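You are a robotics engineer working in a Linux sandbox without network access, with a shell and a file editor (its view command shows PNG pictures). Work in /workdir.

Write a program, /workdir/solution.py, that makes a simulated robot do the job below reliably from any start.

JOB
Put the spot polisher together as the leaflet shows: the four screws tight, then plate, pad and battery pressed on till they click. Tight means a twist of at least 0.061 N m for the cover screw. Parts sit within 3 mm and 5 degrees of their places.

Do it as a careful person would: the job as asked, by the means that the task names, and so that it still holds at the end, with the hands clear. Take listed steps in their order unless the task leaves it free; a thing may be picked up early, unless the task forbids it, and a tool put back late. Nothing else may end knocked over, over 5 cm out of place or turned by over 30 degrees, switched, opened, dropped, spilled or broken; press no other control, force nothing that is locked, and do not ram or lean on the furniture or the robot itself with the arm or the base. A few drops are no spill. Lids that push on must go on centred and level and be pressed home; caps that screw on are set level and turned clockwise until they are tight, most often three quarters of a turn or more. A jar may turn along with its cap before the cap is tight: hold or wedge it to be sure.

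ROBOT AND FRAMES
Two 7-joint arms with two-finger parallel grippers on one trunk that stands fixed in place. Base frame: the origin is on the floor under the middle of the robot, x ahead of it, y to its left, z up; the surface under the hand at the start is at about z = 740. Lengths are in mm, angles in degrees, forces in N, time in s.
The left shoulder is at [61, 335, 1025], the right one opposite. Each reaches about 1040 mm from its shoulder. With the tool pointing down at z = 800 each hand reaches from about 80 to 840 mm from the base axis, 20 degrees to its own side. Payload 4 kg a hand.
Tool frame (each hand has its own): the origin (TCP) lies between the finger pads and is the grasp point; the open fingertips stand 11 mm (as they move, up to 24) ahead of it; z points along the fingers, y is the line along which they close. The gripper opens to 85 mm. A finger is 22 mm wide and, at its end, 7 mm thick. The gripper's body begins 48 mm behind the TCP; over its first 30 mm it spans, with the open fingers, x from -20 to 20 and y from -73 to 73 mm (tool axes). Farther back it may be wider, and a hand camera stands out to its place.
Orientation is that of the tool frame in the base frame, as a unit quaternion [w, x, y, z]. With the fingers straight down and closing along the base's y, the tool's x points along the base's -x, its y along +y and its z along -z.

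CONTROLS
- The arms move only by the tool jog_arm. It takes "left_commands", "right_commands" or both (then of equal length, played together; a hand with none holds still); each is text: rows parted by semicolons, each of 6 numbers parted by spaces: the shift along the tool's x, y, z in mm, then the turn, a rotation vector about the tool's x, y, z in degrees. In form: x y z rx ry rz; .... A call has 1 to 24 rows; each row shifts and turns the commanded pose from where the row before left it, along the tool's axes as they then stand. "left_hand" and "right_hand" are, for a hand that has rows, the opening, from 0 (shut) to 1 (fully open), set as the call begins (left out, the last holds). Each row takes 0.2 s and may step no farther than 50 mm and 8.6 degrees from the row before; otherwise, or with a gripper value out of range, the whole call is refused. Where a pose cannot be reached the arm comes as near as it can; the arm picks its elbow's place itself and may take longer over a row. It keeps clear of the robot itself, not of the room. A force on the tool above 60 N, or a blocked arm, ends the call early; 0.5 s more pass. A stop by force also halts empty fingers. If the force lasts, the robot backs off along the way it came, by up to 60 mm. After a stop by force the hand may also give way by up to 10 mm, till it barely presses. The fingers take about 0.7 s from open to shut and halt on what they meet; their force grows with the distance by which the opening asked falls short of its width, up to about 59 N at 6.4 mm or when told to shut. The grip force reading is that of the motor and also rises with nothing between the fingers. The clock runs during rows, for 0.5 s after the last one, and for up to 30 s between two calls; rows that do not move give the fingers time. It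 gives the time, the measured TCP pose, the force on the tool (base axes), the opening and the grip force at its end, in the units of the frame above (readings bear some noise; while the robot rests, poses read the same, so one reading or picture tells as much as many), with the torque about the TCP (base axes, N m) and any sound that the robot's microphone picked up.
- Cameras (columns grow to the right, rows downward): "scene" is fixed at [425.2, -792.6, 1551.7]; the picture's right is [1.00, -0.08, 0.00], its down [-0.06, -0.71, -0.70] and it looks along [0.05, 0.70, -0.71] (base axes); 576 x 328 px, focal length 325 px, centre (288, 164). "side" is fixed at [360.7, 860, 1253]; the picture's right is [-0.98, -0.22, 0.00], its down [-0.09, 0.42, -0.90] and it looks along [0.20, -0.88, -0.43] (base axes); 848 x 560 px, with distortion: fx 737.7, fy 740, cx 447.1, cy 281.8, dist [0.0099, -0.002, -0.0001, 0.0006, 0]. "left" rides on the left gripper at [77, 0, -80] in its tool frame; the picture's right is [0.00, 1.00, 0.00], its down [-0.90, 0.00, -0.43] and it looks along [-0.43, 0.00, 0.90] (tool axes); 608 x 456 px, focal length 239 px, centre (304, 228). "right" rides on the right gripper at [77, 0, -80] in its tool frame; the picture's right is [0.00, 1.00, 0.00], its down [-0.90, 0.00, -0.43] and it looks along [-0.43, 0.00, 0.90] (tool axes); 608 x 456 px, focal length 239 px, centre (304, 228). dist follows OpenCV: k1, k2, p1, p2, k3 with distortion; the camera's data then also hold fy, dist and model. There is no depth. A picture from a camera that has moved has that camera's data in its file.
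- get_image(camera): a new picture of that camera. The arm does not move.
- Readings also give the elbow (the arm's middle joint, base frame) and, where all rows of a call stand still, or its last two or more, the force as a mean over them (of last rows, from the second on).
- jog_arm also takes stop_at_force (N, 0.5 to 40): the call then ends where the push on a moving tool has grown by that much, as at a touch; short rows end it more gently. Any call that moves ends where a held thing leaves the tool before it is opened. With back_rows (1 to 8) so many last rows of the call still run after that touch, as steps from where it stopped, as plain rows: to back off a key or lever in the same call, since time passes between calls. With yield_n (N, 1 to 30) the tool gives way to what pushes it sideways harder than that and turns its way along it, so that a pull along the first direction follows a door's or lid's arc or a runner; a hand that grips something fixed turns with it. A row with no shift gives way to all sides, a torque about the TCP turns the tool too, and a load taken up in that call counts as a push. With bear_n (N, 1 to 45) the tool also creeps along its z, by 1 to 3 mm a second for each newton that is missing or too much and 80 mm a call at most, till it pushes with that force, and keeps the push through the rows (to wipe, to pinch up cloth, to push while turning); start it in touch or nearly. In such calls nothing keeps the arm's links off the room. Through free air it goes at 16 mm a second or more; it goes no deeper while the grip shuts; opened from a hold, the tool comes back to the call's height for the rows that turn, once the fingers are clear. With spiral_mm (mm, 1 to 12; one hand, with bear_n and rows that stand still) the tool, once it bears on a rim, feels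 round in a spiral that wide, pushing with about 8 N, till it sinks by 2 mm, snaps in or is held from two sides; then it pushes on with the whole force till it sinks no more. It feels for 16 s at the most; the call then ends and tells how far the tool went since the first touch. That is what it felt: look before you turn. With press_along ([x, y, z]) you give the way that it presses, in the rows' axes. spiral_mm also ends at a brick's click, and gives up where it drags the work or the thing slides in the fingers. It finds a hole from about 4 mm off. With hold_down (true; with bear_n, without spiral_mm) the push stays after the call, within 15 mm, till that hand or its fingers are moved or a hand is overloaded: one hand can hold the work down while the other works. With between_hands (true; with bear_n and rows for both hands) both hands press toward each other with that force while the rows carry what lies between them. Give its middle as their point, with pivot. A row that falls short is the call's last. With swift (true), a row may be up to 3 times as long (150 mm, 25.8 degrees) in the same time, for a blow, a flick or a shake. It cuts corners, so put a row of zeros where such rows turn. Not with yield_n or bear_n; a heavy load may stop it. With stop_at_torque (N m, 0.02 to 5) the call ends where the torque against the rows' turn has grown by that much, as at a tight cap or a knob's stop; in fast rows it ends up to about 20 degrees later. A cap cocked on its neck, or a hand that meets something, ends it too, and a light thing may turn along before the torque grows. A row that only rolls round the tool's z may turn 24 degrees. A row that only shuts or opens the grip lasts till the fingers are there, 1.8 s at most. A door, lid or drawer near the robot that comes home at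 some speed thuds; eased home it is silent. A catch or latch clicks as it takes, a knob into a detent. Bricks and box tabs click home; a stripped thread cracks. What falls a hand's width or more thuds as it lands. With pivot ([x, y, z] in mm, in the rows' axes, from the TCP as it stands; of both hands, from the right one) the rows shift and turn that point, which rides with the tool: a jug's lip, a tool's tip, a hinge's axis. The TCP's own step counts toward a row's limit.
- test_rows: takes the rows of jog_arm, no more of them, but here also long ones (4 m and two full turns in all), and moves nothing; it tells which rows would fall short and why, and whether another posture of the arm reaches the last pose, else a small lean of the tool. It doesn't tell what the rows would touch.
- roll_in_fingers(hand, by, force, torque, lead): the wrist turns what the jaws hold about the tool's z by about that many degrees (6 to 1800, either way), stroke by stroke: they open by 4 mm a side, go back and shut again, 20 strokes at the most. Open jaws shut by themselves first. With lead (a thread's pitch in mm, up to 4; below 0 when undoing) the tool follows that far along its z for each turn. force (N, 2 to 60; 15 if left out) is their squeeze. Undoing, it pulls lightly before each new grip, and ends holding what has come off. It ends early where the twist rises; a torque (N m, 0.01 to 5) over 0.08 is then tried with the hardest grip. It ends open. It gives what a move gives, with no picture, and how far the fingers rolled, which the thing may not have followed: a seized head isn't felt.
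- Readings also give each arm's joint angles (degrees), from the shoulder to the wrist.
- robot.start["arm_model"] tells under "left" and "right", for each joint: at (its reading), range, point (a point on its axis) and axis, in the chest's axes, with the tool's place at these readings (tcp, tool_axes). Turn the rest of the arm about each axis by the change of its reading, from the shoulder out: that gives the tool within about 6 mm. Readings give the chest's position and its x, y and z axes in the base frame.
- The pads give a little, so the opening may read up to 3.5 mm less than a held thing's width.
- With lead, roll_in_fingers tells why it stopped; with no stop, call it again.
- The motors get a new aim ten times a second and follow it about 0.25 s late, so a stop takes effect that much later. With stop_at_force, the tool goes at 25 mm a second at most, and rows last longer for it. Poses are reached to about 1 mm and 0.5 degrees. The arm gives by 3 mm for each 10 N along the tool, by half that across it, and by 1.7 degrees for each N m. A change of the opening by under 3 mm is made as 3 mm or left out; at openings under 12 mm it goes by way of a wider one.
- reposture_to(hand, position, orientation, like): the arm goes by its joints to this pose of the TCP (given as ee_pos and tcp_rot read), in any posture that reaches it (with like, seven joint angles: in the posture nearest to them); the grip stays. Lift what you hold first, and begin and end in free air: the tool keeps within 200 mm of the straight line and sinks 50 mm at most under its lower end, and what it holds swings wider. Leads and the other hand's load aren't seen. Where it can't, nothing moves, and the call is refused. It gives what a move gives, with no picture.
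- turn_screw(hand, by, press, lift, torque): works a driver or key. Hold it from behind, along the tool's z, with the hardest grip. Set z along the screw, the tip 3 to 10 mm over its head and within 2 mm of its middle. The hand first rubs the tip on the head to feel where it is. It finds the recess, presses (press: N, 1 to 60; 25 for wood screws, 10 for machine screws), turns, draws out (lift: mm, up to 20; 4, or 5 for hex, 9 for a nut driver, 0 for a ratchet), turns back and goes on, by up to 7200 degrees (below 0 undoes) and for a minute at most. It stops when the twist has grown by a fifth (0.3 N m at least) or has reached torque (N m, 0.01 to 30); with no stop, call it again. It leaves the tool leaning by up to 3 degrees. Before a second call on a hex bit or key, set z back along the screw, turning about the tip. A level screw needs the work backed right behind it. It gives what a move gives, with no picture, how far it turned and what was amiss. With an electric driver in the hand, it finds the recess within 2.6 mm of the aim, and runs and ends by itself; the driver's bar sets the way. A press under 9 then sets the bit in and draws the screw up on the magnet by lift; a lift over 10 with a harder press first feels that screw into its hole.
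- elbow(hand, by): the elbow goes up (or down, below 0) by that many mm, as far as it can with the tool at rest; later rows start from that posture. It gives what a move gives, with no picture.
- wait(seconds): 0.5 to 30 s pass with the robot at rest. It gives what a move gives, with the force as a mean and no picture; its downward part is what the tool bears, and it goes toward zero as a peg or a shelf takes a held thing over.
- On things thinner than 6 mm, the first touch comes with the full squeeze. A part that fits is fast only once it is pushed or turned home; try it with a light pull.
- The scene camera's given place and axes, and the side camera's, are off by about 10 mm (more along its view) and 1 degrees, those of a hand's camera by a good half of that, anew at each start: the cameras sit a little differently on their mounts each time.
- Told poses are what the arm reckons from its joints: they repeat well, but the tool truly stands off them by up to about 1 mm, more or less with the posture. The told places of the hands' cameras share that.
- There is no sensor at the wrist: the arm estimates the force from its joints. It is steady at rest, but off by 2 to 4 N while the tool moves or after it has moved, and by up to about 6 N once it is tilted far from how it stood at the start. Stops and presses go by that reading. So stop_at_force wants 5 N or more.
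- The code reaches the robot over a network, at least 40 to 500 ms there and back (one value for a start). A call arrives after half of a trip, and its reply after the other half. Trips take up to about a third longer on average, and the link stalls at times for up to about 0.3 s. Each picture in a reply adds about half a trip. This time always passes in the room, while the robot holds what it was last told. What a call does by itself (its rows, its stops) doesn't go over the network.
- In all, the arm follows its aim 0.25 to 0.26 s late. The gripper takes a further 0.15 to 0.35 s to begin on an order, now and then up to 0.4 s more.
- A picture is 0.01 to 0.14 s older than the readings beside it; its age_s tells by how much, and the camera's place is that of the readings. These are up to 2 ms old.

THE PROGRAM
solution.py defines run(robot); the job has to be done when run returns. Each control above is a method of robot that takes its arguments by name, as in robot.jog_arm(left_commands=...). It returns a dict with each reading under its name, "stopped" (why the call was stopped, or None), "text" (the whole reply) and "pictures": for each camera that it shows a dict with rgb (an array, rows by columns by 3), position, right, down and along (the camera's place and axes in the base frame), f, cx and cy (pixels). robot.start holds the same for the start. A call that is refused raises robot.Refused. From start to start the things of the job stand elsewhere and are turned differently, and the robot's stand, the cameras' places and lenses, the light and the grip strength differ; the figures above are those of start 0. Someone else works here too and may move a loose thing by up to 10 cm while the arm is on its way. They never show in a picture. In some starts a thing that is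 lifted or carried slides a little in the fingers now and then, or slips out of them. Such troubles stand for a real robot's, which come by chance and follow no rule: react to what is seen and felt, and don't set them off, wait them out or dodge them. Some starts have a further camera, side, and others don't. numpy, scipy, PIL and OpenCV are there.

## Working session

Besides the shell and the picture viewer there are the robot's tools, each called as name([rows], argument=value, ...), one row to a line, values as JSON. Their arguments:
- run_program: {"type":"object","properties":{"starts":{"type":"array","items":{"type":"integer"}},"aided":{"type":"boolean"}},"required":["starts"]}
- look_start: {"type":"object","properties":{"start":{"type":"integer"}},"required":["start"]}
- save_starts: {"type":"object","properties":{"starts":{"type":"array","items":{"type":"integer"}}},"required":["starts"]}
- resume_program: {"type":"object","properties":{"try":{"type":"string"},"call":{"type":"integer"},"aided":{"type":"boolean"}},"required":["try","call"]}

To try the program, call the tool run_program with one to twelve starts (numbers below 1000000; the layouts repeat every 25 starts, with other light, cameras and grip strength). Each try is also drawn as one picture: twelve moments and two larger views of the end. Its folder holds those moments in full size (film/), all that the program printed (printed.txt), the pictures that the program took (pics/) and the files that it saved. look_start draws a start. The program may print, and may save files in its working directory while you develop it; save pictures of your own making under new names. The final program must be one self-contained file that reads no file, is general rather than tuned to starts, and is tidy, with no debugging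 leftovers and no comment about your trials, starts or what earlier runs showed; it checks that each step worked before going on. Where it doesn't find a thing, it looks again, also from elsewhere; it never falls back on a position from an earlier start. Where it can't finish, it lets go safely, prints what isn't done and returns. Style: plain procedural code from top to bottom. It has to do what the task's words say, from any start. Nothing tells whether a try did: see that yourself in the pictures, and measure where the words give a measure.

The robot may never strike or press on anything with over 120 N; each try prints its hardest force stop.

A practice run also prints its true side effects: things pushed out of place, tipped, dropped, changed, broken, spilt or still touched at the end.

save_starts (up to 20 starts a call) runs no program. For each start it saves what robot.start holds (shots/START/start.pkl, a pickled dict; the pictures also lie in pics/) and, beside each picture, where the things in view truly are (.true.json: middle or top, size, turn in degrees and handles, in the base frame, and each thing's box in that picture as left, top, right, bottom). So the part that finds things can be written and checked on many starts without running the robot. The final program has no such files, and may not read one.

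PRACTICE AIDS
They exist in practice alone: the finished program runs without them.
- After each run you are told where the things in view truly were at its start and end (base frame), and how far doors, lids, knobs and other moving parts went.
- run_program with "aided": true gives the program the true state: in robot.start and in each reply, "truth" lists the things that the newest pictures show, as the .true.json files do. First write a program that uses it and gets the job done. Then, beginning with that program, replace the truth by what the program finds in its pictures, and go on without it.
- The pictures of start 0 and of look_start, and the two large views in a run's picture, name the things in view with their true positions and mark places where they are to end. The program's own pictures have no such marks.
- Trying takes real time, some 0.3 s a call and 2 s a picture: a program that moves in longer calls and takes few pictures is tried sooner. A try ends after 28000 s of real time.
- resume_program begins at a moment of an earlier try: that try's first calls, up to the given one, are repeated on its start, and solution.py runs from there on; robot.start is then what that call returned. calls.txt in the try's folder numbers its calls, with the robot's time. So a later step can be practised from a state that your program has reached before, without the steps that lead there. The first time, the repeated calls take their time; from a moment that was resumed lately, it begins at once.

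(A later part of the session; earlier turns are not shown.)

```bash
cd /workdir && cat src/45_ways.py src/50_plan.py
```

```text
# ---------------------------------------------------------------- getting about

def roof(things, margin):
    """The relief of the things, and of those that went missing, widened on all sides by a margin."""
    size = 2 * int(margin / 2) + 1
    return cv2.dilate(relief(things + S["missed"]), cv2.getStructuringElement(cv2.MORPH_ELLIPSE, (size, size)))


def rise_needed(T, points, ceiling):
    points = carry(T, points)
    return max(0.0, (ceiling[cells(points)] + 12 - points[:, 2]).max())


def within_reach(hand, T):
    """The pose, drawn in toward the shoulder if the arm would be overstretched."""
    span = T[:3, 3] - 309.5 * T[:3, 2] - S["shoulder"][hand]
    spare = np.sqrt(729 ** 2 - span[2] ** 2) - norm(span[:2])
    return shift(*unit(span[:2]) * min(spare, 0)) @ T


def travel(hand, target, width=None):
    """Takes the hand, and what it holds, to a pose: straight up, over what lies between, and straight down."""
    other = HANDS[hand == "left"]
    if other in S["busy"] and target is not PARKING[hand]:
        travel(other, PARKING[other])
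        S["busy"].remove(other)
    S["busy"].add(hand)
    held = S["held"] if S["held"] and S["held"]["hand"] == hand else None
    points = [gripper(round(w))["skin"] for w in (opening(hand), width) if w is not None]
    if held:
        points.append(carry(inv(held["hold"]), shape_of(held["name"])["skin"]))
    ceiling, points = roof(all_but(held and held["name"]), 22), np.vstack(points)
    if norm((target - S["aim"][hand])[:2, 3]) > 25:
        ceiling = np.maximum(ceiling, S["table"] + (35 if held else 80))
    poses = [S["aim"][hand], *way(hand, S["aim"][hand], target, 40, hand_roll(hand))]
    own = np.array([T[2, 3] for T in poses])
    needs = np.array([rise_needed(T, points, ceiling) for T in poses])
    heights = np.pad(np.where(needs > 0, own + needs, 0), 1)
    heights = np.maximum(own, np.max([heights[:-2], heights[1:-1], heights[2:]], axis=0))
    heights = np.minimum(np.maximum.accumulate(heights), np.maximum.accumulate(heights[::-1])[::-1])
    stops = [within_reach(hand, shift(z=z - T[2, 3]) @ T) for T, z in zip(poses, heights)] + [target]
    if width is not None and needs[0] > 0:
        arrive(hand, move(hand, stops[:1]))
    arrive(hand, move(hand, stops, 48, width, rests=2))
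    resync(hand, where(hand))


def arrive(hand, reply):
    """Checks that a move ended where it should, and that what the hand held is still there."""
    held = S["held"]
    if held and held["hand"] == hand:
        thing = S["things"][held["name"]]
        thing["pose"] = where(hand) @ inv(held["hold"])
        if opening(hand) < min(0.45 * held["width"], held["width"] - 3) or S["reading"][hand + "_grip_force"] < 2:
            thing["pose"] = rest(thing["shape"], thing["pose"][None], relief(all_but(held["name"])))[0]
            S["held"] = None
            raise Trouble("the %s slipped out" % held["name"])
    if reply["stopped"]:
        raise Trouble("the %s arm was stopped: %s" % (hand, reply["stopped"]))


PARKING = {hand: tool_pose((380, 500 * SIDE[hand], 1000), 20 * SIDE[hand]) for hand in HANDS}
STATIONS = [(480, 400, 0, 0), (690, 400, 0, 22), (720, 200, 0, 25), (680, 10, 0, 25), (500, 30, -50, 0), (470, 200, 0, 0)]


def look(hand):
    """A view from a hand's camera. The fixed things that it shows correct the hand's reckoning."""
    view = develop(hand, S["robot"].get_image(camera=hand)["pictures"][hand], opening(hand))
    resync(hand, view["tool"])
    if S["things"]:
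        reckoned = view["pose"]
        view["pose"] = shift(*-S["offset"][hand]) @ reckoned
        adjust([(view, S["things"][name]) for name in FIXTURES[:3]], [(view, [0.8, 0.8, 0.6, 0, 0, 0])], all_but(), (4, 2, 1.5, 1.5))
        change = shift(*(view["pose"] - reckoned)[:3, 3])
        S["offset"][hand], S["aim"][hand] = carry(change, S["offset"][hand]), change @ S["aim"][hand]
        view["tool"] = view["gripper"]["pose"] = change @ view["tool"]
    return view


def survey(height, aside=0):
    """Views of the whole table from both hands."""
    views = []
    for hand in HANDS:
        for x, y, yaw, lean in STATIONS:
            travel(hand, tool_pose((x - aside, SIDE[hand] * (y + aside), height), SIDE[hand] * yaw, lean), 85)
            views.append(look(hand))
    return views


def viewpoint(hand, points, bearing, others, ceiling):
    """A handy pose from which the camera sees most of the points, from the side that the bearing names if it can."""
    point, choices = points.mean(axis=0), []
    for slant, distance, yaw, lean in itertools.product((36, 22, 8), (150, 190, 240), range(-120, 121, 30), (0, 15, 30, 45)):
        T = tool_pose((0, 0, 0), yaw, lean)
        eye = point + distance * (turn(z=bearing) @ turn(y=slant))[:3, 2]
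        T[:3, 3] = eye - carry(T, MOUNT[:3, 3])
        x, y, z = carry(inv(T @ MOUNT), point)
        if abs(x) < 0.8 * z and -0.5 * z < y < 0.1 * z:
            choices.append((strain(hand, T) + (36 - slant) / 12 + distance / 50 + apart(T, S["aim"][hand])[1] / 60, T, eye))
    for cost, T, eye in sorted(choices, key=lambda choice: choice[0]):
        if np.isfinite(cost) and not rise_needed(T, gripper(85)["skin"], ceiling) and hidden(points, eye, others).mean() < 0.45:
            return T


def nearer_hand(point):
    if len(S["busy"]) == 1 and norm((point - S["shoulder"][min(S["busy"])])[:2]) < 640:
        return min(S["busy"])
    return HANDS[int(point[1] < 0)]


def crown(thing):
    """Some points on the upper third of a thing."""
    points = carry(thing["pose"], thing["shape"]["skin"])
    points = points[points[:, 2] > points[:, 2].max() - 0.35 * np.ptp(points[:, 2])]
    return points[::len(points) // 30 + 1] + UP


def look_around(points, but=None):
    """Close views of some points from three sides."""
    hand, views, ceiling = nearer_hand(points[0]), [], roof(all_but(), 22)
    start = heading((S["aim"][hand] @ MOUNT)[:3, 3] - points[0])
    for bearing in start + np.array([0, 120, 240]):
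        T = viewpoint(hand, points, bearing, all_but(but), ceiling)
        if T is not None:
            travel(hand, T, 85)
            views.append(look(hand))
    return views


def recognise(name, views, known):
    """The part as close views show it, near where it was known to be or else farther off; None if it isn't there."""
    for view in views:
        backdrop(view, all_but(name))
    raised = np.array([shift(z=rise) @ known["pose"] for rise in np.arange(0, 26, 1.5)])
    starts = raised[sorted({0, np.argmax(glance(views, known["shape"], raised, 1))})]
    best = max((settle(views, dict(known, pose=pose), all_but(name)) for pose in starts), key=lambda thing: thing["merit"])
    best["merit"] += 0.12 * known.get("placed", False)
    place = middle(known)[:2]
    for reach, tumbled in (15, False), (25, True), (200, False), (200, True):
        if reach < 100 or best["merit"] < GOOD:
            found = find(name, views, (place, np.full(2, reach)), tumbled)
            if found and found["merit"] > max(best["merit"] + (0.04 if tumbled else 0.01), GOOD * (reach > 100)):
                best = found
    return best if best["merit"] > FAIR else None


def nooks():
    """Places beside and within the fixed things that are hard to see from afar."""
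    return [carry(S["things"][name]["pose"], [spot]) for name, spot in (
        ("block", (0, -35, 24)), ("block", (-60, 20, 5)), ("body", (70, -200, 5)), ("body", (70, -30, 5)), ("body", (0, 0, 130)),
        ("body", (-70, -30, 5)), ("body", (-70, -220, 5)))]


def locate(name):
    """Brings a part's pose up to date from close by. One that isn't where it was is looked for everywhere."""
    hunts = [lambda: survey(950, 0), *(functools.partial(look_around, spot) for spot in nooks()), lambda: survey(920, 50)]
    if name not in S["things"]:
        hunts.insert(0, hunts.pop(1))
    for hunt in *hunts, None:
        for _ in range(3):
            known = S["things"].get(name)
            views = look_around(crown(known), name) if known else []
            found = recognise(name, views, known) if views else None
            if known:
                S["missed"].append(S["things"].pop(name))
            if found:
                S["things"][name] = found
                if norm(middle(found) - middle(known)) < 20:
                    return S["missed"].clear()
        if hunt:
            take_stock(hunt(), [name])
    raise Lost("the %s is nowhere to be seen" % name)


# ---------------------------------------------------------------- choosing a grasp

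BACK_OFF = 35.0
STEEPEST = 61.0
SPINS = {spin: turn(z=spin) for spin in range(-360, 360, 15)}


def seats(name):
    """The free places where a part comes to rest on the polisher, before it is pressed home or screwed in."""
    shape = shape_of(name)
    poses = [S["things"]["body"]["pose"] @ shift(*place, shape.get("click", 0)) @ shape["seat"] for place in shape.get("places", [(0, 0)])]
    return [P for P in poses if not any(thing["shape"] is shape and norm((middle(thing) - P[:3, 3])[:2]) < 3 for thing in all_but(name))]


def holds(shape):
    """The ways to hold a shape, apart from the side they come from: each with its tool pose in the shape's frame."""
    if "holds" not in shape:
        shape["holds"] = []
        for line in shape["grips"]:
            width = shape.get("soft", line["width"])
            points, tip = gripper(round(line["width"] + 3))["skin"] + (0, 0, 1), tip_reach(width)
            points = points[points[:, 2] > -60]
            for height, pitch, side, depth in itertools.product(line["heights"], range(-180, 180, 10), (0, -5, 5, -8.5, 8.5),
                                                                (1, 2, 3, 4.5, 6.5, 9, 14)):
                T = shift(0, line["offset"], height) @ DOWN @ turn(y=pitch) @ shift(side, 0, depth - tip)
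                stretch = carry(inv(T), np.linspace(line["low"], line["high"], 60)[:, None] * UP)
                touch = np.mean((np.abs(stretch[:, 0]) < 10.2) & (stretch[:, 2] < tip - 1.2) & (stretch[:, 2] > tip - 36))
                touch *= line["high"] - line["low"]
                if touch > 2.4 and gap(dict(shape=shape, pose=inv(SPINS[line["spins"][0]] @ T)), points, 1).min() > 0.7:
                    lever = norm(carry(inv(T), shape["middle"])[[0, 2]] - (0, tip - 8))
                    cost = 9 / min(touch, 14) + abs(side) / 15 + min(abs(pitch), 90) / 60 + lever / 60 + (line["width"] < 6)
                    shape["holds"].append(dict(pose=T, cost=cost, spins=line["spins"], span=line["width"], width=width))
    return shape["holds"]


def clamps(thing):
    """Rough holds across a thing from any side; they serve only to bring it into the open."""
    skin, found = carry(thing["pose"], thing["shape"]["skin"]), []
    for yaw, lean, side in itertools.product(range(0, 360, 15), (0, 20, 40), (0, -4, 4, -7, 7)):
        T = tool_pose(middle(thing), yaw, lean) @ shift(x=side)
        local = carry(inv(T), skin)
        local = local[np.abs(local[:, 0]) < 11]
        span = np.ptp(local[:, 1])
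        if span < 74:
            ends = [local[np.abs(local[:, 1] - end) < 0.4].mean(axis=0) for end in (local[:, 1].min(), local[:, 1].max())]
            G = T @ shift(0, local[:, 1].min() + span / 2, 3 + span / 8 - tip_reach(span))
            G[2, 3] += max(0, S["table"] + 1.2 - carry(G, gripper(round(span))["skin"])[:, 2].min())
            if all(z < tip_reach(span) - 0.5 for _, _, z in carry(inv(G) @ T, ends)):
                askew = angle_between(ends[1] - ends[0], np.eye(3)[1])
                found.append(dict(pose=inv(thing["pose"]) @ G, cost=6 + askew / 30 + abs(side) / 7 + lean / 20 + span / 25,
                                  spins=[0], span=span, width=thing["shape"].get("soft", span), rough=True))
    return found


def room_for(name, margin=0.0):
    return all_but(name), roof(all_but(name), 8), margin


def crowding(poses, width, room):
    """The cost of having the gripper at these poses: it grows near things, and is infinite where they collide."""
    others, ceiling, margin = room
    points = np.vstack([carry(T, gripper(round(width))["skin"]) for T in poses])
    low = points[:, 2].min() - S["table"]
    points, nearest = points[points[:, 2] < ceiling[cells(points)] + 6], 6.0
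    for thing in others:
        if len(points) and low > 0.4 and nearest >= 0.6:
            nearest = min(nearest, gap(thing, points, 7).min() - margin)
    return np.inf if low <= 0.4 or nearest < 0.6 else 0.3 / min(low, 3) + 1.5 / nearest - 0.35


def retreat(T):
    """The way by which the open hand comes to a grasp and leaves it."""
    back = T @ shift(z=-BACK_OFF)
    return [T, T @ shift(z=-BACK_OFF / 4), T @ shift(z=-BACK_OFF / 2), back, shift(z=25) @ back, shift(z=60) @ back]


def clearing(T, hold, room, plays):
    """The cost of a grasp at T, coming, lifting and going, and how far to open the fingers for it."""
    widths = [min(85, max(13, hold["span"] + play)) for play in plays]
    if not np.isfinite(crowding([T], widths[-1], room)):
        return np.inf, None
    more, width = min((crowding(retreat(T), w, room) + 4 / (w - hold["span"]), w) for w in widths)
    return more + crowding([shift(z=z) @ T for z in (0, 8, 20, 45)], hold["width"], room), width


def effort(hand, T):
    lean = angle_between(T[:3, 2], -UP)
    if lean > STEEPEST or not np.isfinite(strain(hand, shift(z=50) @ T)):
        return np.inf
    return strain(hand, T) + (lean / 60) ** 2


def seatings(name, grip_pose):
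    """The poses in which a part may be let go on the polisher: on its seat, or so little above that it slides there."""
    turns, drops = min(shape_of(name)["turns"], 12), shape_of(name).get("drops", [0])
    if grip_pose[2, 2] > -np.cos(np.radians(STEEPEST)):
        return []
    return [(0.3 * (drop - drops[0]), P @ shift(z=drop) @ SPINS[360 * k // turns])
            for P in seats(name) for drop in drops for k in range(turns)]


def elbow_room(name, height):
    """For each cell: how far it is from the nearest other thing that reaches above the height."""
    return 2 * cv2.distanceTransform(np.uint8(relief(all_but(name)) < height), cv2.DIST_L2, 5)


def laid(shape, poses, spot):
    """The poses, moved so that the shape rests on the table at the spot."""
    poses[:, :2, 3] = spot - poses[:, :2, :3] @ shape["middle"]
    return rest(shape, poses, np.full((500, 700), S["table"] + 0.5))


def free_spots(name):
    """Clear spots on the table that both hands reach, the roomiest first."""
    clear, found = elbow_room(name, S["table"] + 2), []
    for y in -140, 0, 140:
        spots = np.array(list(itertools.product(range(440, 531, 10), range(y - 60, y + 61, 10))), float)
        found.append(spots[np.argmax(np.minimum(clear[cells(spots)], 100) - 0.1 * norm(spots - (470, y)))])
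    found.sort(key=lambda spot: -clear[cells(spot)])
    return found[:1] + [spot for spot in found[1:] if clear[cells(spot)] > shape_of(name)["size"].max() / 2 + 30]


def outlook(name, spot, ends):
    """For each way in which a part's axis may point at the spot: the cost of taking it from there to its seat."""
    shape = shape_of(name)
    poses = laid(shape, np.array([SPINS[yaw] @ turn(y=shape["lies"][0]) for yaw in range(0, 360, 30)]), spot)
    poses = poses[:12 if shape["lies"][0] else 1]
    return np.resize([min(15, best_grasp(name, spun(shape, P), holds(shape), seatings, (), ends)["cost"]) for P in poses], 12)


def stagings(name, grip_pose, spots):
    """Poses in which a held part may be set down, costed by how ill it then lies for the next grasp."""
    shape, found = shape_of(name), []
    amiss = {lean: abs(angle_between((tool_pose((0, 0, 0), 0, lean) @ inv(grip_pose))[:3, 2], UP) - shape["lies"][0])
             for lean in range(-60, 61, 10)}
    for (spot, costs), lean in itertools.product(spots, sorted(amiss, key=amiss.get)[:4]):
        poses = laid(shape, np.array([tool_pose((0, 0, 0), yaw, lean) @ inv(grip_pose) for yaw in range(0, 360, 30)]), spot)
        found += [(amiss[lean] / 10 + costs[round(heading(P[:3, 2]) / 30) % 12] + norm(P[:2, 2]) + P[0, 2], P) for P in poses]
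    return found


def cheapest(hand, hold, grip_pose, choices, room):
    """Of some (cost, pose) choices for leaving a part, the best once reach and room are counted in."""
    best = dict(cost=np.inf)
    for cost, P in sorted(((cost + effort(hand, P @ grip_pose), P) for cost, P in choices), key=lambda choice: choice[0]):
        if cost + 0.6 < best["cost"]:
            more, width = clearing(P @ grip_pose, hold, room, (12, 6))
            if cost + more < best["cost"]:
                best = dict(cost=cost + more, goal=P, release=width)
    return best


def spun(shape, pose):
    """The pose, with a round shape turned about its own axis so that its x rises as steeply as it can."""
    return pose @ turn(z=heading(pose[2])) if shape["turns"] > 4 and abs(pose[2, 2]) < 0.99 else pose


def best_grasp(name, pose, choices, goals, shunned, ends):
    """The cheapest way to take a part by one of the holds and leave it in one of the poses that goals gives.

    ends keeps what was found out about leaving it."""
    room, picks, best = room_for(name), [], dict(cost=np.inf)
    for hold in choices:
        poses = pose @ np.array([SPINS[spin] for spin in hold["spins"]]) @ hold["pose"]
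        usable = (poses[:, 2, 2] < -np.cos(np.radians(STEEPEST))) & (np.abs(poses[:, 2, 1]) < 0.66)
        usable &= poses[:, 2, 3] + poses[:, 2, 2] * tip_reach(hold["width"]) - 9.5 * np.abs(poses[:, 2, 0]) > S["table"]
        picks += [(hold["cost"] + 4 * T[2, 1] ** 2, hold, spin, T) for spin, T, ok in zip(hold["spins"], poses, usable) if ok]
    for first, hold, spin, T in sorted(picks, key=lambda pick: pick[0]):
        cleared, grip_pose = None, SPINS[spin] @ hold["pose"]
        for hand in HANDS if first + 1.2 < best["cost"] else ():
            key = hand, id(hold), spin * (shape_of(name)["turns"] < 5)
            cost = first + effort(hand, T) + sum(2 for h, other in shunned if h == hand and apart(other, T)[1] < 25)
            if cost + 0.5 + ends.get(key, dict(cost=0.7))["cost"] >= best["cost"]:
                continue
            more, width = cleared = cleared or clearing(T, hold, (*room[:2], 0.8), (20, 12, 6))
            if key not in ends and cost + more + 0.7 < best["cost"]:
                ends[key] = cheapest(hand, hold, grip_pose, goals(name, grip_pose), room)
            if key in ends and cost + more + ends[key]["cost"] < best["cost"]:
                best = hold | ends[key] | dict(name=name, hand=hand, hold=grip_pose, opening=width, cost=cost + more + ends[key]["cost"])
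    return best


def plan(name, shunned):
    """The best way to take a part to its seat, or else to a place where it can be taken better; None if there is none."""
    thing, ends = S["things"][name], {}
    thing["pose"] = spun(thing["shape"], thing["pose"])
    grasp = dict(best_grasp(name, thing["pose"], holds(thing["shape"]), seatings, shunned, ends), final=True)
    if grasp["cost"] > 10:
        spots = [(spot, outlook(name, spot, ends) + 0.3 * k) for k, spot in enumerate(free_spots(name))]
        staged = best_grasp(name, thing["pose"], holds(thing["shape"]) + clamps(thing), functools.partial(stagings, spots=spots), shunned, {})
        if staged["cost"] - 2 < grasp["cost"]:
            grasp = dict(staged, final=False)
    return grasp if np.isfinite(grasp["cost"]) else None


def plan_shove(name):
    """A hand, and the poses between which its shut fingers push a hemmed-in part toward more room."""
    thing, room, choices = S["things"][name], room_for(name, 0.8), []
    skin = carry(thing["pose"], thing["shape"]["skin"])
    floor = skin[:, 2].min()
    clear = elbow_room(name, floor + 2.5)
    for bearing in range(0, 360, 15):
        step = SPINS[bearing][:3, 0]
        spare = [clear[cells(skin + length * step)].min() for length in (0, 12, 24, 36)]
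        for hand, yaw, lean, side in itertools.product(HANDS, range(0, 360, 30), (0, 15, 30), (0, -6, 6)):
            place = middle(thing) + (((skin - middle(thing)) @ step).min() - 16) * step + side * np.cross(UP, step)
            T = tool_pose((*place[:2], floor + 1.2 + 10 * np.sin(np.radians(lean))), yaw, lean) @ shift(z=-tip_reach(0))
            if min(spare) >= spare[0] - 2:
                cost = effort(hand, T) + effort(hand, shift(*45 * step) @ T) + abs(side) / 6 + step[0] - min(spare[-1], 30) / 4
                choices.append((cost, hand, T, step))
    for cost, hand, T, step in sorted(choices, key=lambda choice: choice[0]):
        poses = [shift(*length * step + rise * UP) @ T for length in (0, 15, 30, 45) for rise in (0, 30)]
        if np.isfinite(cost) and np.isfinite(crowding(poses, 0, room)) and np.isfinite(crowding(poses[:2], 0, ([thing], roof([thing], 8), 0))):
            return hand, poses[0], poses[-2]
    raise Trouble("there is no way to get at the %s" % name)
```

```bash
cd /workdir && cat src/60_work.py; cat dev/log.py dev/build.py dev/lg.py
```

```text
# ---------------------------------------------------------------- taking and placing

TOUCH, HARDEST = 9.0, 52.0
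ADVANCE = 0.8 / 3


def withdraw(hand, width=None):
    """Opens the fingers if asked, and backs the hand out along them."""
    if width is not None:
        S["held"] = None
        stay(hand, width)
    move(hand, [S["aim"][hand] @ shift(z=-BACK_OFF)], 12, rests=2)
    resync(hand, where(hand))


def take(grasp):
    name, hand = grasp["name"], grasp["hand"]
    thing = S["things"][name]
    travel(hand, thing["pose"] @ grasp["hold"] @ shift(z=-BACK_OFF), grasp["opening"])
    view = look(hand)
    adjust([(view, thing)], [(thing, [0.8, 0.8, 0.2, 0.2, 0.2, 1.5])], all_but(name), (3, 2, 1.5))
    backdrop(view, all_but(name))
    if len(seen_edges(view, thing, all_but(name))) > 30 and merit([view], thing["shape"], thing["pose"]) + clarity([view], thing, all_but(name)) < FAIR:
        raise Trouble("the %s is no longer where it was" % name)
    T = thing["pose"] @ grasp["hold"]
    move(hand, [T @ shift(z=-20), T], 10, rests=2, stop_at_force=TOUCH)
    short = carry(inv(T), S["aim"][hand][:3, 3])
    if norm(short) > 2:
        withdraw(hand)
        raise Trouble("the fingers met something on their way to the %s" % name)
    stay(hand, thing["shape"].get("soft", 0))
    if not (opening(hand) > 3 if "rough" in grasp else -3.5 < opening(hand) - grasp["width"] < 2 + 3 * ("soft" in thing["shape"])):
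        withdraw(hand, grasp["opening"])
        raise Trouble("the fingers did not close on the %s as they should" % name)
    S["held"] = dict(hand=hand, name=name, hold=grasp["hold"] @ shift(short[0], 0, short[2]), width=opening(hand))
    arrive(hand, move(hand, [shift(z=25) @ S["aim"][hand]], 8, rests=1))
    resync(hand, where(hand))


def hover(goal):
    """Brings the held part over its goal, just clear of what is there. Gives the height."""
    hand, name, hold = (S["held"][key] for key in ("hand", "name", "hold"))
    points = np.vstack([gripper(round(opening(hand)))["skin"], carry(inv(hold), shape_of(name)["skin"])])
    rise = max(12.0, rise_needed(goal @ hold, points, roof(all_but(name), 8)) - 3)
    travel(hand, shift(z=rise) @ goal @ hold)
    return rise


def check_hold():
    """Finds from a picture how the hand stands to the polisher, and how the part sits in the fingers."""
    hand, name, hold = (S["held"][key] for key in ("hand", "name", "hold"))
    view = look(hand)
    if "soft" not in shape_of(name):
        thing = dict(shape=shape_of(name), pose=view["tool"] @ inv(hold), grip=view["tool"] @ shift(z=tip_reach(opening(hand)) - 5))
        adjust([(view, thing)], [(thing, [0.6, 0.2, 0.4, 0.3, 1, 2])], all_but(name), (3, 2, 1.5, 1.5))
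        S["held"]["hold"] = inv(thing["pose"]) @ view["tool"]


def lower(goal, rise, further):
    """Lowers the held part to its goal till it touches. Gives how far above the goal it stays."""
    hand, T = S["held"]["hand"], goal @ S["held"]["hold"]
    move(hand, [shift(z=rise - 5) @ T, shift(z=-further) @ T], 10, rests=2, stop_at_force=TOUCH)
    return where(hand)[2, 3] - T[2, 3]


def bear_down(hand, T, zero, depth):
    """Pushes straight down from T, harder and harder, till something clicks. Gives the aims on the way."""
    trail = [T, shift(z=-2) @ T]
    while not S["clicked"] and len(trail) < 30:
        reply = jog(hand, trail[-1:] * 3)
        force, astray = reply[hand + "_mean force"] - zero, (where(hand) - T)[:3, 3]
        if reply["stopped"]:
            return [S["aim"][hand]]
        if force[2] > HARDEST or astray[2] < -depth:
            return trail
        trail.append(shift(*0.12 * force[:2] - 0.6 * astray[:2], -3 if force[2] < HARDEST - 10 else -1.5) @ trail[-1])
    return trail[:-1]


def insert(grasp):
    """Puts the held part on its seat, feeling for it if it catches."""
    name, hand, goal = grasp["name"], grasp["hand"], grasp["goal"]
    shape = shape_of(name)
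    for may_feel in "click" not in shape, True:
        rise = hover(goal)
        check_hold()
        T, zero = goal @ S["held"]["hold"], np.array(S["reading"][hand + "_force"])
        if not np.isfinite(strain(hand, T)) or apart(T, goal @ grasp["hold"])[1] > 15:
            break
        high = lower(goal, rise, 0 if "drops" in shape else 2)
        if high > 1.3 and may_feel and "soft" not in shape:
            stay(hand, rows=3, bear_n=8, spiral_mm=3, press_along=(-T[2, :3]).tolist())
            high = where(hand)[2, 3] - T[2, 3] - 0.5
        if high < 1.3 or S["clicked"] or "soft" in shape:
            if "tippy" in shape:
                bear_down(hand, T, zero, shape["click"] + 2)
                move(hand, [shift(z=where(hand)[2, 3] - T[2, 3] + 1) @ T], 8, rests=1)
            S["things"][name].update(pose=shift(z=seats(name)[0][2, 3] - goal[2, 3] - S["clicked"] * shape.get("click", 0)) @ goal, placed=True)
            return
        arrive(hand, move(hand, [shift(z=rise) @ T], 10, rests=2))
        resync(hand, where(hand))
    raise Trouble("the %s does not go onto its seat" % name)


def set_down(goal, width):
    hand, name = S["held"]["hand"], S["held"]["name"]
    lower(goal, hover(goal), 1)
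    S["things"][name]["pose"] = goal
    withdraw(hand, width)


def unload():
    """Puts down, at a clear spot, a part that could not be seated."""
    if S["held"]:
        hand, name, hold, width = (S["held"][key] for key in ("hand", "name", "hold", "width"))
        span = max(width, shape_of(name)["grips"][0]["width"] * ("soft" in shape_of(name)))
        choices = stagings(name, hold, [(spot, np.zeros(12)) for spot in free_spots(name)])
        choices = [(cost + rise, shift(z=rise) @ P) for cost, P in choices for rise in (0, 2, 6)]
        end = cheapest(hand, dict(span=span, width=width), hold, choices, room_for(name))
        if not np.isfinite(end["cost"]):
            raise Lost("there is nowhere to put the %s down" % name)
        set_down(end["goal"], end["release"])


def shove(name):
    hand, start, end = plan_shove(name)
    travel(hand, shift(z=25) @ start, 0)
    if not move(hand, [start], 10, stop_at_force=TOUCH)["stopped"]:
        move(hand, [end], 10, stop_at_force=TOUCH)
    move(hand, [shift(z=30) @ S["aim"][hand]], 10, rests=2)
    resync(hand, where(hand))


# ---------------------------------------------------------------- the steps of the job

def seated(name):
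    """Whether a part was seen on its seat. If so, its pose is set to that."""
    thing, shape = S["things"][name], shape_of(name)
    for P in seats(name):
        P = min((P @ turn(z=360 * k / shape["turns"]) for k in range(shape["turns"])), key=lambda Q: apart(Q, thing["pose"])[1])
        across = norm((middle(thing) - carry(P, shape["middle"]))[:2])
        above = carry(thing["pose"], shape["skin"])[:, 2].max() - P[2, 3] - shape["size"][2]
        sinks = shape.get("click", 0) + shape.get("thread", 0)
        if across < 2.2 and -2 - sinks < above < 1.8 and tilt(thing) < 6 and (shape["turns"] > 1 or apart(P, thing["pose"])[1] < 3.5):
            thing["pose"] = P
            return True
    return False


def mount(name, shunned):
    """Looks at a part and, unless it is seated, does the next thing that brings it there."""
    locate(name)
    if seated(name):
        return True
    grasp = plan(name, shunned)
    if not grasp:
        shove(name)
        return False
    shunned.append((grasp["hand"], S["things"][name]["pose"] @ grasp["hold"]))
    S["clicked"] = False
    take(grasp)
    if grasp["final"]:
        insert(grasp)
        withdraw(grasp["hand"], grasp["release"])
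    else:
        shunned.clear()
        set_down(grasp["goal"], grasp["release"])
    return False


def twirl(name, strokes):
    """Turns a screw clockwise by its head, a third of a turn at a stroke. Gives how many strokes kept their grip."""
    place = S["things"][name]["pose"][:3, 3].copy()
    place[2] = S["things"]["cover"]["pose"][2, 3] + 6.7 + tip_reach(8)
    inward, arcs = heading(S["things"]["body"]["pose"][:3, 3] - place), []
    for hand, (facing, side) in itertools.product(HANDS, ((0, -6), (180, 6))):
        arc = [tool_pose(place, inward + facing + angle) @ shift(x=side) for angle in range(60, -61, -20)]
        arcs.append((max(strain(hand, T) for T in arc) - 0.3 * (hand in S["busy"]), hand, arc))
    _, hand, arc = min(arcs, key=lambda choice: choice[0])
    travel(hand, shift(z=25) @ arc[3], 14)
    look(hand)
    reply = move(hand, [shift(z=15) @ arc[3], arc[3]], 10, stop_at_force=TOUCH)
    if reply["stopped"] and where(hand)[2, 3] > place[2] + 1.5:
        withdraw(hand)
        raise Trouble("the fingers met something on their way to %s" % name)
    jog(hand, arc[2::-1], swift=True)
    done = 0
    while done < strokes and not jog(hand, [S["aim"][hand], *arc[1:]], 0, swift=True)["stopped"] and opening(hand) > 6:
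        done += 1
        if jog(hand, [S["aim"][hand], *arc[-2::-1]], 13, swift=True)["stopped"]:
            break
        if apart(where(hand), S["aim"][hand])[0] > 1.2:
            resync(hand, where(hand))
            move(hand, arc[:1])
    withdraw(hand, 13)
    return done


def thread_left(name):
    """How far a screw's head still stands above the cover."""
    thing, others = S["things"][name], all_but(name)
    views = look_around(carry(thing["pose"], [(0, 0, 24)]), name)
    for view in views:
        backdrop(view, others)
    home = thing["pose"].copy()
    home[2, 3] = S["things"]["body"]["pose"][2, 3] + thing["shape"]["seat"][2, 3] - thing["shape"]["thread"]
    poses = np.array([shift(z=rise) @ home for rise in np.arange(-0.5, 8, 0.5)])
    thing["pose"] = poses[np.argmax(glance(views, thing["shape"], poses, 0.5))]
    adjust([(view, thing) for view in views], [(thing, [0.3, 0.3, 1, 0, 0, 0])], others, (2, 1.5, 1.5))
    return thing["pose"][2, 3] - home[2, 3]


def tighten(name, last_strokes):
    """Runs a screw down. It is tight once its head was seen on the cover and the fingers have since slid round it under full grip."""
    height = thread_left(name) if last_strokes else shape_of(name)["thread"]
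    if height > 0.5:
        last_strokes[:] = [0]
        twirl(name, round(height / ADVANCE) + 1)
    else:
        last_strokes.append(twirl(name, 4 - sum(last_strokes)))
    return sum(last_strokes) >= 4


def press(name, shunned):
    """Presses a seated part down with the fingertips, harder and harder, till it clicks."""
    if S["clicked"]:
        return mount(name, shunned) and S["clicked"]
    if shunned and not mount(name, shunned):
        return False
    thing = S["things"][name]
    width, top = thing["shape"]["press"]
    place = carry(thing["pose"], (0, 0, top + tip_reach(width)))
    hand, T = min(((hand, tool_pose(place, yaw)) for hand in HANDS for yaw in range(-90, 91, 30)), key=lambda choice: strain(*choice))
    travel(hand, shift(z=20) @ T, width)
    look(hand)
    zero = np.array(move(hand, [shift(z=4) @ T], rests=3)[hand + "_mean force"])
    move(hand, [*bear_down(hand, T, zero, thing["shape"]["click"] + 6)[::-2], shift(z=25) @ T], rests=2)
    resync(hand, where(hand))
    shunned.append((hand, T))
    return False


def persist(step, name, tries):
    """Repeats a step till it has checked out."""
    notes = []
    for _ in range(tries):
        try:
            unload()
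            if step(name, notes):
                return
        except Trouble as trouble:
            print("%s; trying again" % trouble)
    raise Lost("the work on the %s does not check out" % name)


def look_over(_, views):
    S["things"].clear()
    views += survey(950 - 3 * len(views) % 40, 5 * len(views) % 50)
    calibrate(S["first views"] + views)
    take_stock(S["first views"] + views, EASIEST_FIRST)
    return True


def begin(robot):
    S.clear()
    S.update(robot=robot, reading=dict(robot.start), things={}, table=740.0, rng=np.random.default_rng(0), clicked=False, held=None, missed=[],
             busy=set(HANDS), offset={hand: np.zeros(3) for hand in HANDS}, lens={hand: dict(pose=np.eye(4)) for hand in HANDS},
             shoulder={hand: np.array([61.0, 335.0 * SIDE[hand], 1025.0]) for hand in HANDS})
    pictures = robot.start["pictures"]
    S["aim"] = {hand: where(hand) for hand in HANDS}
    S["bias"] = {hand: (told_pose(pictures[hand]) @ inv(MOUNT) - where(hand))[:3, 3] for hand in HANDS}
    S["first views"] = [develop(hand, pictures[hand], opening(hand)) for hand in HANDS]


def finish():
    """Leaves nothing in the fingers and both hands clear of the work."""
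    for _ in range(3):
        try:
            unload()
            for hand in HANDS:
                travel(hand, PARKING[hand], 85)
            return
        except (Trouble, Lost) as trouble:
            print(trouble)


STEPS = [(look_over, "table", 3), *((mount, name, 14) for name in ("red bearing", "spindle", "cover", *SCREWS)),
         *((tighten, name, 12) for name in SCREWS),
         *((mount, name, 14) for name in ("blue bearing", "spacer", "counterweight", "shroud")),
         *((step, name, tries) for name in ("plate", "pad", "battery") for step, tries in ((mount, 14), (press, 8)))]


def run(robot):
    begin(robot)
    for number, step in enumerate(STEPS):
        try:
            persist(*step)
        except Lost as reason:
            print("Stopped: %s. Not done: %s." % (reason, ", ".join("%s %s" % (s.__name__, name) for s, name, _ in STEPS[number:])))
            break
    else:
        print("The spot polisher is assembled.")
    finish()


# ================================================================ development logging
import pickle, os, time, traceback
np.set_printoptions(precision=1, suppress=True, linewidth=200)
D = dict(n=0, clock=0, truth=[], t0=time.time(), views=[], last={})
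TRUE = {'red bearing': 'small red bearing', 'spindle': 'spindle gear', 'cover': 'gear cover', 'blue bearing': 'large blue bearing', 'spacer': 'spindle spacer',
        'counterweight': 'brass counterweight', 'shroud': 'head shroud', 'plate': 'backing plate', 'pad': 'spot pad', 'battery': 'slim battery pack'}
def log(*a): print('%4d %4.0f %4.0f' % (D['n'], D['clock'], time.time() - D['t0']), *a, file=open('log.txt', 'a'))
class Proxy:
    def __init__(self, robot): self.robot, self.start, self.Refused = robot, robot.start, robot.Refused
    def __getattr__(self, name):
        def f(**args):
            r = getattr(self.robot, name)(**args); D['n'] += 1; D['clock'] = r.get('clock', D['clock']); D['last'] = r
            if name == 'get_image' and D['clock'] > D.get('deadline', 1e9): D['deadline'] = 1e9; raise Lost('dev timeout')
            if r.get('truth') is not None and name == 'get_image': D['truth'] = r['truth']
            if name == 'jog_arm':
                h = 'left' if 'left_commands' in args else 'right'; rows = np.array([x.split() for x in args[h + '_commands'].split(';')], float)
                print(D['n'], h, len(rows), rows.sum(0), {k: v for k, v in args.items() if 'commands' not in k}, 'aim0', S['aim'][h][:3, 3], '->', S['offset'][h] + r[h + '_ee_pos'], 'F', r[h + '_force'], 'w', r[h + '_grip_width'], r[h + '_grip_force'],
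                      'J', np.round(r[h + '_joint angles']), (r['stopped'] or '')[:70], file=open('jogs.txt', 'a'))
            if r.get('heard'): log('      heard', r['heard'])
            if r.get('stopped') and 'stop_at_force' not in args: log('      STOP', r['stopped'][:150])
            if 'out of reach' in r['text']: log('      REACH')
            if 'spiral_mm' in args: log('      spiral:', [l for l in r['text'].split('\n') if not l.startswith(('left', 'right', 'chest', 'clock', 'truth'))][:3])
            return r
        return f
def box_middle(thing):
    p = carry(thing['pose'], thing['shape']['skin']); return (p.min(0) + p.max(0)) / 2
def versus(name, thing):
    c = box_middle(thing); T = [t for t in D['truth'] if t['name'] == TRUE.get(name, 'cover screw')]
    s = '%s tilt %.1f hd %.0f yaw %.1f' % (c, tilt(thing), heading(thing['pose'][:3, 2]), heading(thing['pose'][:3, 0]))
    if T:
        t = min(T, key=lambda t: norm(np.array(t['centre']) - c)); s += ' | err %s true tilt %s yaw %s' % (c - t['centre'], t['tilt'], t['yaw'])
    return s
def after(fn):
    def deco(hook):
        old = globals()[fn]
        def new(*a, **k):
            t = time.time(); r = old(*a, **k); D['dt'] = time.time() - t; hook(r, *a, **k); return r
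        new.__name__ = fn; globals()[fn] = new
        for i, s in enumerate(STEPS):
            if s[0] is old: STEPS[i] = (new, *s[1:])
    return deco
def state():
    return dict({k: S[k] for k in ('table', 'clicked', 'held', 'busy', 'offset', 'lens', 'aim', 'bias', 'reading')},
                things={k: t['pose'] for k, t in S['things'].items()}, call=D['n'])
@after('look')
def _(v, hand): pickle.dump(dict(state(), hand=hand, width=v['width'], pose=v['pose'], tool=v['tool'], f=v['f'], centre=v['centre'], truth=D['truth']), open('v%04d.pkl' % D['n'], 'wb'))
@after('take_stock')
def _(r, views, names):
    log('stock', 'table %.1f' % S['table'], 'H', S['things']['body']['pose'][:3, 3], 'missing', [n for n in names if n not in S['things']],
        ' '.join('%.2f' % S['things'][n]['merit'] for n in names if n in S['things']), '%.0fs' % D['dt'])
@after('recognise')
def _(r, name, views, known): log('  seen', name, '%d views' % len(views), r and 'merit %.2f %s' % (r['merit'], versus(name, r)), '%.0fs' % D['dt'])
@after('seated')
def _(r, name): r and log('  SEATED', name)
@after('plan')
def _(p, name, shunned):
    if not p: return log('  no plan')
    x = S['things'][name]; G = p['hold']; c = carry(inv(G), [0, 0, 20.5] if name in SCREWS else x['shape']['middle'])
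    log('  plan %s%s w%.0f pitch%.0f lean%.0f x%.1f d%.1f o%.0f/%.0f c%.1f' % (p['hand'], '' if p['final'] else ' CLAMP' if 'rough' in p else ' STAGE', p['width'], np.degrees(np.arctan2(G[2, 0], -G[2, 2])),
        angle_between((x['pose'] @ G)[:3, 2], -UP), c[0], tip_reach(p['width']) - c[2], p['opening'], p['release'], p['cost']), p['goal'][:3, 3], '%.0fs' % D['dt'])
@after('merit')
def _(r, *a): D['merit'] = r
@after('take')
def _(r, g): log('  took merit %.2f' % D['merit'], 'w', opening(g['hand']), 'g', S['reading'][g['hand'] + '_grip_force'], 'short', (inv(g['hold']) @ S['held']['hold'])[:3, 3], 'offset', S['offset'][g['hand']])
_check_hold = check_hold
def check_hold():
    old = S['held']['hold']
    try: _check_hold()
    finally:
        h = S['held']; d = inv(h['hold']) @ old; x = dict(shape=shape_of(h['name']), pose=S['aim'][h['hand']] @ inv(h['hold'])); m = carry(inv(old), x['shape']['middle'])
        log('  hold', 'slid', carry(d, m) - m, rotvec(d), 'w', opening(h['hand']), 'g', S['reading'][h['hand'] + '_grip_force'], 'offset', S['offset'][h['hand']], versus(h['name'], x))
@after('lower')
def _(r, goal, rise, further):
    h = S['held']['hand']; log('  lower from %.0f high %.1f' % (rise, r), (where(h) - goal @ S['held']['hold'])[:2, 3], 'F', D['last'][h + '_force'], (D['last']['stopped'] or '')[:50])
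@after('thread_left')
def _(r, name): log('  thread left %.2f' % r, versus(name, S['things'][name]))
@after('twirl')
def _(r, name, n): log('  twirled', r, 'of', n)
@after('jog')
def _(r, hand, poses, *a, **k):
    if any(f.name == 'bear_down' for f in traceback.extract_stack()[-4:-2]):
        log('    press aim', S['aim'][hand][:3, 3], 'at', where(hand)[:3, 3], 'F', r.get(hand + '_mean force'))
def print(*a, **k):
    import builtins
    if 'file' not in k: log('!!', *a)
    builtins.print(*a, **k)
_persist = persist
def persist(step, name, tries):
    log('==', step.__name__, name); pickle.dump(dict(state(), left=len(STEPS) - [s[:2] for s in STEPS].index((step, name))), open('s%04d.pkl' % D['n'], 'wb'))
    D['deadline'] = D['clock'] + (LIMIT if D['clock'] else 1e9); _persist(step, name, tries); D['deadline'] = 1e9
_run, _begin = run, begin
def begin(robot):
    if not RESUME: return _begin(robot)
    d = pickle.load(open('/workdir/runs/' + RESUME, 'rb'))
    S.update(d, missed=[], robot=robot, rng=np.random.default_rng(0), shoulder={h: np.array([61.0, 335.0 * SIDE[h], 1025.0]) for h in HANDS},
             things={k: dict(shape=shape_of(k), pose=p) for k, p in d['things'].items()})
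    D['n'] = d['call']; del STEPS[:-d['left']]
    if UNTIL: del STEPS[[s[1] for s in STEPS].index(UNTIL):]
def run(robot):
    if UNTIL and not RESUME: del STEPS[[s[1] for s in STEPS].index(UNTIL):]
    if SKIP: STEPS[:] = [s for s in STEPS if s[0].__name__ not in SKIP and s[1].replace(' ', '') not in SKIP]
    try: _run(Proxy(robot))
    except Exception: log(traceback.format_exc()); raise
# usage: build.py [final] | [resume=RUN/sNNNN.pkl] [until=NAME] [extra dev files]
import sys,glob
a=dict(x.split('=') for x in sys.argv[1:] if '=' in x)
parts=sorted(glob.glob('/workdir/src/*.py'))+([] if 'final' in sys.argv else ['/workdir/dev/log.py'])+['/workdir/'+x for x in sys.argv[1:] if x.endswith('.py')]
s=''.join(open(p).read() for p in parts)
if 'final' not in sys.argv: s+='\nRESUME,UNTIL,LIMIT,SKIP=%r,%r,%s,%r\n'%(a.get('resume'),a.get('until'),a.get('limit',400),a.get('skip','').split(','))
compile(s,'solution.py','exec'); open('/workdir/solution.py','w').write(s)
import sys,re
run=sys.argv[1]; lo=int(sys.argv[2]) if len(sys.argv)>2 else 0; hi=int(sys.argv[3]) if len(sys.argv)>3 else 1e9
for l in open(f'/workdir/runs/{run}/log.txt'):
    m=re.match(r'\s*(\d+)\s+(\d+)\s+(\d+) (.*)',l)
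    if not m: print(l.rstrip()[:200]); continue
    if not lo<=int(m[1])<=hi or 'STOP stopped in row 3' in l and 'sank' in l or 'SEATED' in l: continue
    s=re.sub(r' +',' ',m[4]).replace('[ ','[').replace(' ]',']').replace(' views merit','v').replace('true tilt','T').replace(' tilt',' t')
    s=re.sub(r"spiral: \['the \w+ tool went since the first touch: (.*?)', 'stopped in row \d+ \(\w+ hand\): (.{25}).*",r'spiral \1 \2',s)
    s=re.sub(r'stopped in row.*force.*','STOPF',s); s=re.sub(r' hd \S+','',s)
    print(m[1],m[2],s[:190])
```

```bash
cd /workdir && python3 dev/build.py skip=tighten limit=500
```

```text
(no output)
```

run_program(starts=[0,4,5,7], aided=true)

```text
start 0: the program ran to its end; ended at 1386 s after 586 calls; force stops 0; side effects: none; picture: runs/019_start0/film.png
truly, at the start (base frame, mm): small red bearing middle [677.0, 361.0, 746.0], turned 56.0 degrees; spindle gear middle [771.0, -422.0, 780.0], turned 119.0 degrees; gear cover middle [452.0, 208.0, 751.0], turned -75.0 degrees; large blue bearing middle [682.0, -32.0, 747.0], turned -23.0 degrees; spindle spacer middle [615.0, 224.0, 744.0], turned -126.0 degrees; brass counterweight middle [399.0, -50.0, 746.0], turned 177.0 degrees; head shroud middle [711.0, 80.0, 761.0], turned -39.0 degrees; cover screw middle [670.0, -163.0, 743.0], turned 38.0 degrees; cover screw middle [664.0, -353.0, 743.0], turned 148.0 degrees; cover screw middle [429.0, -454.0, 743.0], turned -5.0 degrees; cover screw middle [492.0, -171.0, 743.0], turned -153.0 degrees; backing plate middle [770.0, -176.0, 755.0], turned 65.0 degrees; spot pad middle [768.0, -44.0, 751.0], turned 78.0 degrees; slim battery pack middle [495.0, -310.0, 769.0], turned 105.0 degrees; tee hex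 key middle [605.0, -395.0, 797.0], turned -90.0 degrees
truly, at the end (base frame, mm): small red bearing middle [581.0, 40.0, 788.0], turned -77.0 degrees; spindle gear middle [581.0, 40.0, 825.0], turned -151.0 degrees; gear cover middle [580.0, 40.0, 814.0], turned 180.0 degrees; large blue bearing middle [581.0, 40.0, 825.0], turned 82.0 degrees; spindle spacer middle [581.0, 40.0, 837.0], turned 150.0 degrees; brass counterweight middle [581.0, 35.0, 847.0], turned -93.0 degrees; head shroud middle [581.0, 40.0, 830.0], turned -165.0 degrees; cover screw middle [553.0, 67.0, 807.0], turned 169.0 degrees; cover screw middle [607.0, 67.0, 807.0], turned -142.0 degrees; cover screw middle [553.0, 13.0, 807.0], turned -110.0 degrees; cover screw middle [607.0, 13.0, 807.0], turned -83.0 degrees; backing plate middle [581.0, 40.0, 869.0], turned 126.0 degrees; spot pad middle [581.0, 40.0, 889.0], turned 122.0 degrees; slim battery pack middle [580.0, -180.0, 809.0], turned 90.0 degrees; tee hex key middle [605.0, -395.0, 797.0], turned -90.0 degrees
the screw 4 is no longer where it was; trying again
the screw 4 is no longer where it was; trying again
the screw 4 slipped out; trying again
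The spot polisher is assembled.

start 4: the program ran to its end; ended at 1151 s after 523 calls; force stops 0; side effects: none; picture: runs/019_start4/film.png
truly, at the start (base frame, mm): small red bearing middle [458.0, -87.0, 746.0], turned -18.0 degrees; spindle gear middle [739.0, -192.0, 776.0], turned -7.0 degrees; gear cover middle [378.0, 184.0, 751.0], turned 4.0 degrees; large blue bearing middle [470.0, 94.0, 747.0], turned -138.0 degrees; spindle spacer middle [670.0, 277.0, 744.0], turned -140.0 degrees; brass counterweight middle [748.0, -134.0, 746.0], turned -136.0 degrees; head shroud middle [749.0, 165.0, 761.0], turned 152.0 degrees; cover screw middle [639.0, -307.0, 743.0], turned 0.0 degrees; cover screw middle [453.0, -31.0, 743.0], turned 163.0 degrees; cover screw middle [811.0, -149.0, 743.0], turned -65.0 degrees; cover screw middle [778.0, -349.0, 743.0], turned 28.0 degrees; backing plate middle [623.0, -246.0, 755.0], turned 132.0 degrees; spot pad middle [675.0, 23.0, 751.0], turned 30.0 degrees; slim battery pack middle [368.0, -296.0, 769.0], turned -29.0 degrees; tee hex key middle [605.0, -395.0, 797.0], turned -90.0 degrees
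truly, at the end (base frame, mm): small red bearing middle [580.0, 40.0, 788.0], turned 108.0 degrees; spindle gear middle [581.0, 40.0, 825.0], turned -45.0 degrees; gear cover middle [580.0, 40.0, 814.0], turned -180.0 degrees; large blue bearing middle [580.0, 40.0, 825.0], turned -122.0 degrees; spindle spacer middle [580.0, 39.0, 836.0], turned 73.0 degrees; brass counterweight middle [580.0, 35.0, 847.0], turned -91.0 degrees; head shroud middle [580.0, 39.0, 830.0], turned 132.0 degrees; cover screw middle [607.0, 67.0, 807.0], turned 81.0 degrees; cover screw middle [553.0, 67.0, 807.0], turned 169.0 degrees; cover screw middle [553.0, 13.0, 807.0], turned -136.0 degrees; cover screw middle [607.0, 13.0, 807.0], turned 42.0 degrees; backing plate middle [581.0, 40.0, 869.0], turned 93.0 degrees; spot pad middle [581.0, 40.0, 889.0], turned 65.0 degrees; slim battery pack middle [580.0, -181.0, 809.0], turned 90.0 degrees; tee hex key middle [605.0, -395.0, 797.0], turned -90.0 degrees
the cover does not go onto its seat; trying again
the screw 2 slipped out; trying again
The spot polisher is assembled.

start 5: the program ran to its end; ended at 1148 s after 370 calls; force stops 0; side effects: none; picture: runs/019_start5/film.png
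truly, at the start (base frame, mm): small red bearing middle [522.0, 374.0, 746.0], turned 161.0 degrees; spindle gear middle [453.0, -355.0, 755.0], turned -72.0 degrees; gear cover middle [534.0, 220.0, 751.0], turned 18.0 degrees; large blue bearing middle [690.0, -42.0, 747.0], turned 18.0 degrees; spindle spacer middle [771.0, -38.0, 744.0], turned -20.0 degrees; brass counterweight middle [432.0, 0.0, 746.0], turned 9.0 degrees; head shroud middle [718.0, 138.0, 761.0], turned -141.0 degrees; cover screw middle [387.0, -184.0, 743.0], turned 155.0 degrees; cover screw middle [799.0, -304.0, 743.0], turned -51.0 degrees; cover screw middle [712.0, -288.0, 754.0], turned 125.0 degrees; cover screw middle [411.0, -66.0, 743.0], turned -104.0 degrees; backing plate middle [642.0, -257.0, 755.0], turned 130.0 degrees; spot pad middle [709.0, 325.0, 751.0], turned -5.0 degrees; slim battery pack middle [756.0, -408.0, 769.0], turned -151.0 degrees; tee hex key middle [605.0, -345.0, 797.0], turned -90.0 degrees
truly, at the end (base frame, mm): small red bearing middle [581.0, 90.0, 788.0], turned 57.0 degrees; spindle gear middle [580.0, 89.0, 825.0], turned 30.0 degrees; gear cover middle [580.0, 90.0, 814.0], turned 90.0 degrees; large blue bearing middle [690.0, -42.0, 747.0], turned 18.0 degrees; spindle spacer middle [771.0, -38.0, 744.0], turned -20.0 degrees; brass counterweight middle [432.0, 0.0, 746.0], turned 9.0 degrees; head shroud middle [718.0, 138.0, 761.0], turned -141.0 degrees; cover screw middle [607.0, 63.0, 807.0], turned -37.0 degrees; cover screw middle [553.0, 117.0, 807.0], turned 118.0 degrees; cover screw middle [712.0, -288.0, 754.0], turned 125.0 degrees; cover screw middle [607.0, 117.0, 807.0], turned 82.0 degrees; backing plate middle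 [642.0, -257.0, 755.0], turned 130.0 degrees; spot pad middle [709.0, 325.0, 751.0], turned -5.0 degrees; slim battery pack middle [756.0, -408.0, 769.0], turned -151.0 degrees; tee hex key middle [605.0, -345.0, 797.0], turned -90.0 degrees
there is no way to get at the screw 4; trying again
there is no way to get at the screw 4; trying again
there is no way to get at the screw 4; trying again
there is no way to get at the screw 4; trying again
there is no way to get at the screw 4; trying again
there is no way to get at the screw 4; trying again
there is no way to get at the screw 4; trying again
there is no way to get at the screw 4; trying again
there is no way to get at the screw 4; trying again
Stopped: dev timeout. Not done: mount screw 4, mount blue bearing, mount spacer, mount counterweight, mount shroud, mount plate, press plate, mount pad, press pad, mount battery, press battery.

start 7: the program ran to its end; ended at 55 s after 26 calls; force stops 0; side effects: none; picture: runs/019_start7/film.png
truly, at the start (base frame, mm): small red bearing middle [683.0, -44.0, 746.0], turned 158.0 degrees; spindle gear middle [657.0, 70.0, 776.0], turned 60.0 degrees; gear cover middle [698.0, 233.0, 751.0], turned 171.0 degrees; large blue bearing middle [786.0, 91.0, 747.0], turned 95.0 degrees; spindle spacer middle [602.0, 235.0, 744.0], turned -4.0 degrees; brass counterweight middle [499.0, 342.0, 746.0], turned 118.0 degrees; head shroud middle [365.0, 118.0, 761.0], turned 73.0 degrees; cover screw middle [429.0, 10.0, 743.0], turned -169.0 degrees; cover screw middle [768.0, -319.0, 743.0], turned -10.0 degrees; cover screw middle [454.0, -284.0, 743.0], turned 0.0 degrees; cover screw middle [605.0, -362.0, 743.0], turned -119.0 degrees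; backing plate middle [770.0, -34.0, 755.0], turned -153.0 degrees; spot pad middle [534.0, 257.0, 751.0], turned -21.0 degrees; slim battery pack middle [494.0, -196.0, 769.0], turned -25.0 degrees; tee hex key middle [605.0, -295.0, 797.0], turned -90.0 degrees
truly, at the end (base frame, mm): small red bearing middle [683.0, -44.0, 746.0], turned 158.0 degrees; spindle gear middle [657.0, 70.0, 776.0], turned 60.0 degrees; gear cover middle [698.0, 233.0, 751.0], turned 171.0 degrees; large blue bearing middle [786.0, 91.0, 747.0], turned 95.0 degrees; spindle spacer middle [602.0, 235.0, 744.0], turned -4.0 degrees; brass counterweight middle [499.0, 342.0, 746.0], turned 118.0 degrees; head shroud middle [365.0, 118.0, 761.0], turned 73.0 degrees; cover screw middle [429.0, 10.0, 743.0], turned -169.0 degrees; cover screw middle [768.0, -319.0, 743.0], turned -10.0 degrees; cover screw middle [454.0, -284.0, 743.0], turned 0.0 degrees; cover screw middle [605.0, -362.0, 743.0], turned -119.0 degrees; backing plate middle [770.0, -34.0, 755.0], turned -153.0 degrees; spot pad middle [534.0, 257.0, 751.0], turned -21.0 degrees; slim battery pack middle [494.0, -196.0, 769.0], turned -25.0 degrees; tee hex key middle [605.0, -295.0, 797.0], turned -90.0 degrees
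the left arm was stopped: out of reach; trying again
the left arm was stopped: out of reach; trying again
the left arm was stopped: out of reach; trying again
Stopped: the work on the table does not check out. Not done: look_over table, mount red bearing, mount spindle, mount cover, mount screw 1, mount screw 2, mount screw 3, mount screw 4, mount blue bearing, mount spacer, mount counterweight, mount shroud, mount plate, press plate, mount pad, press pad, mount battery, press battery.
```

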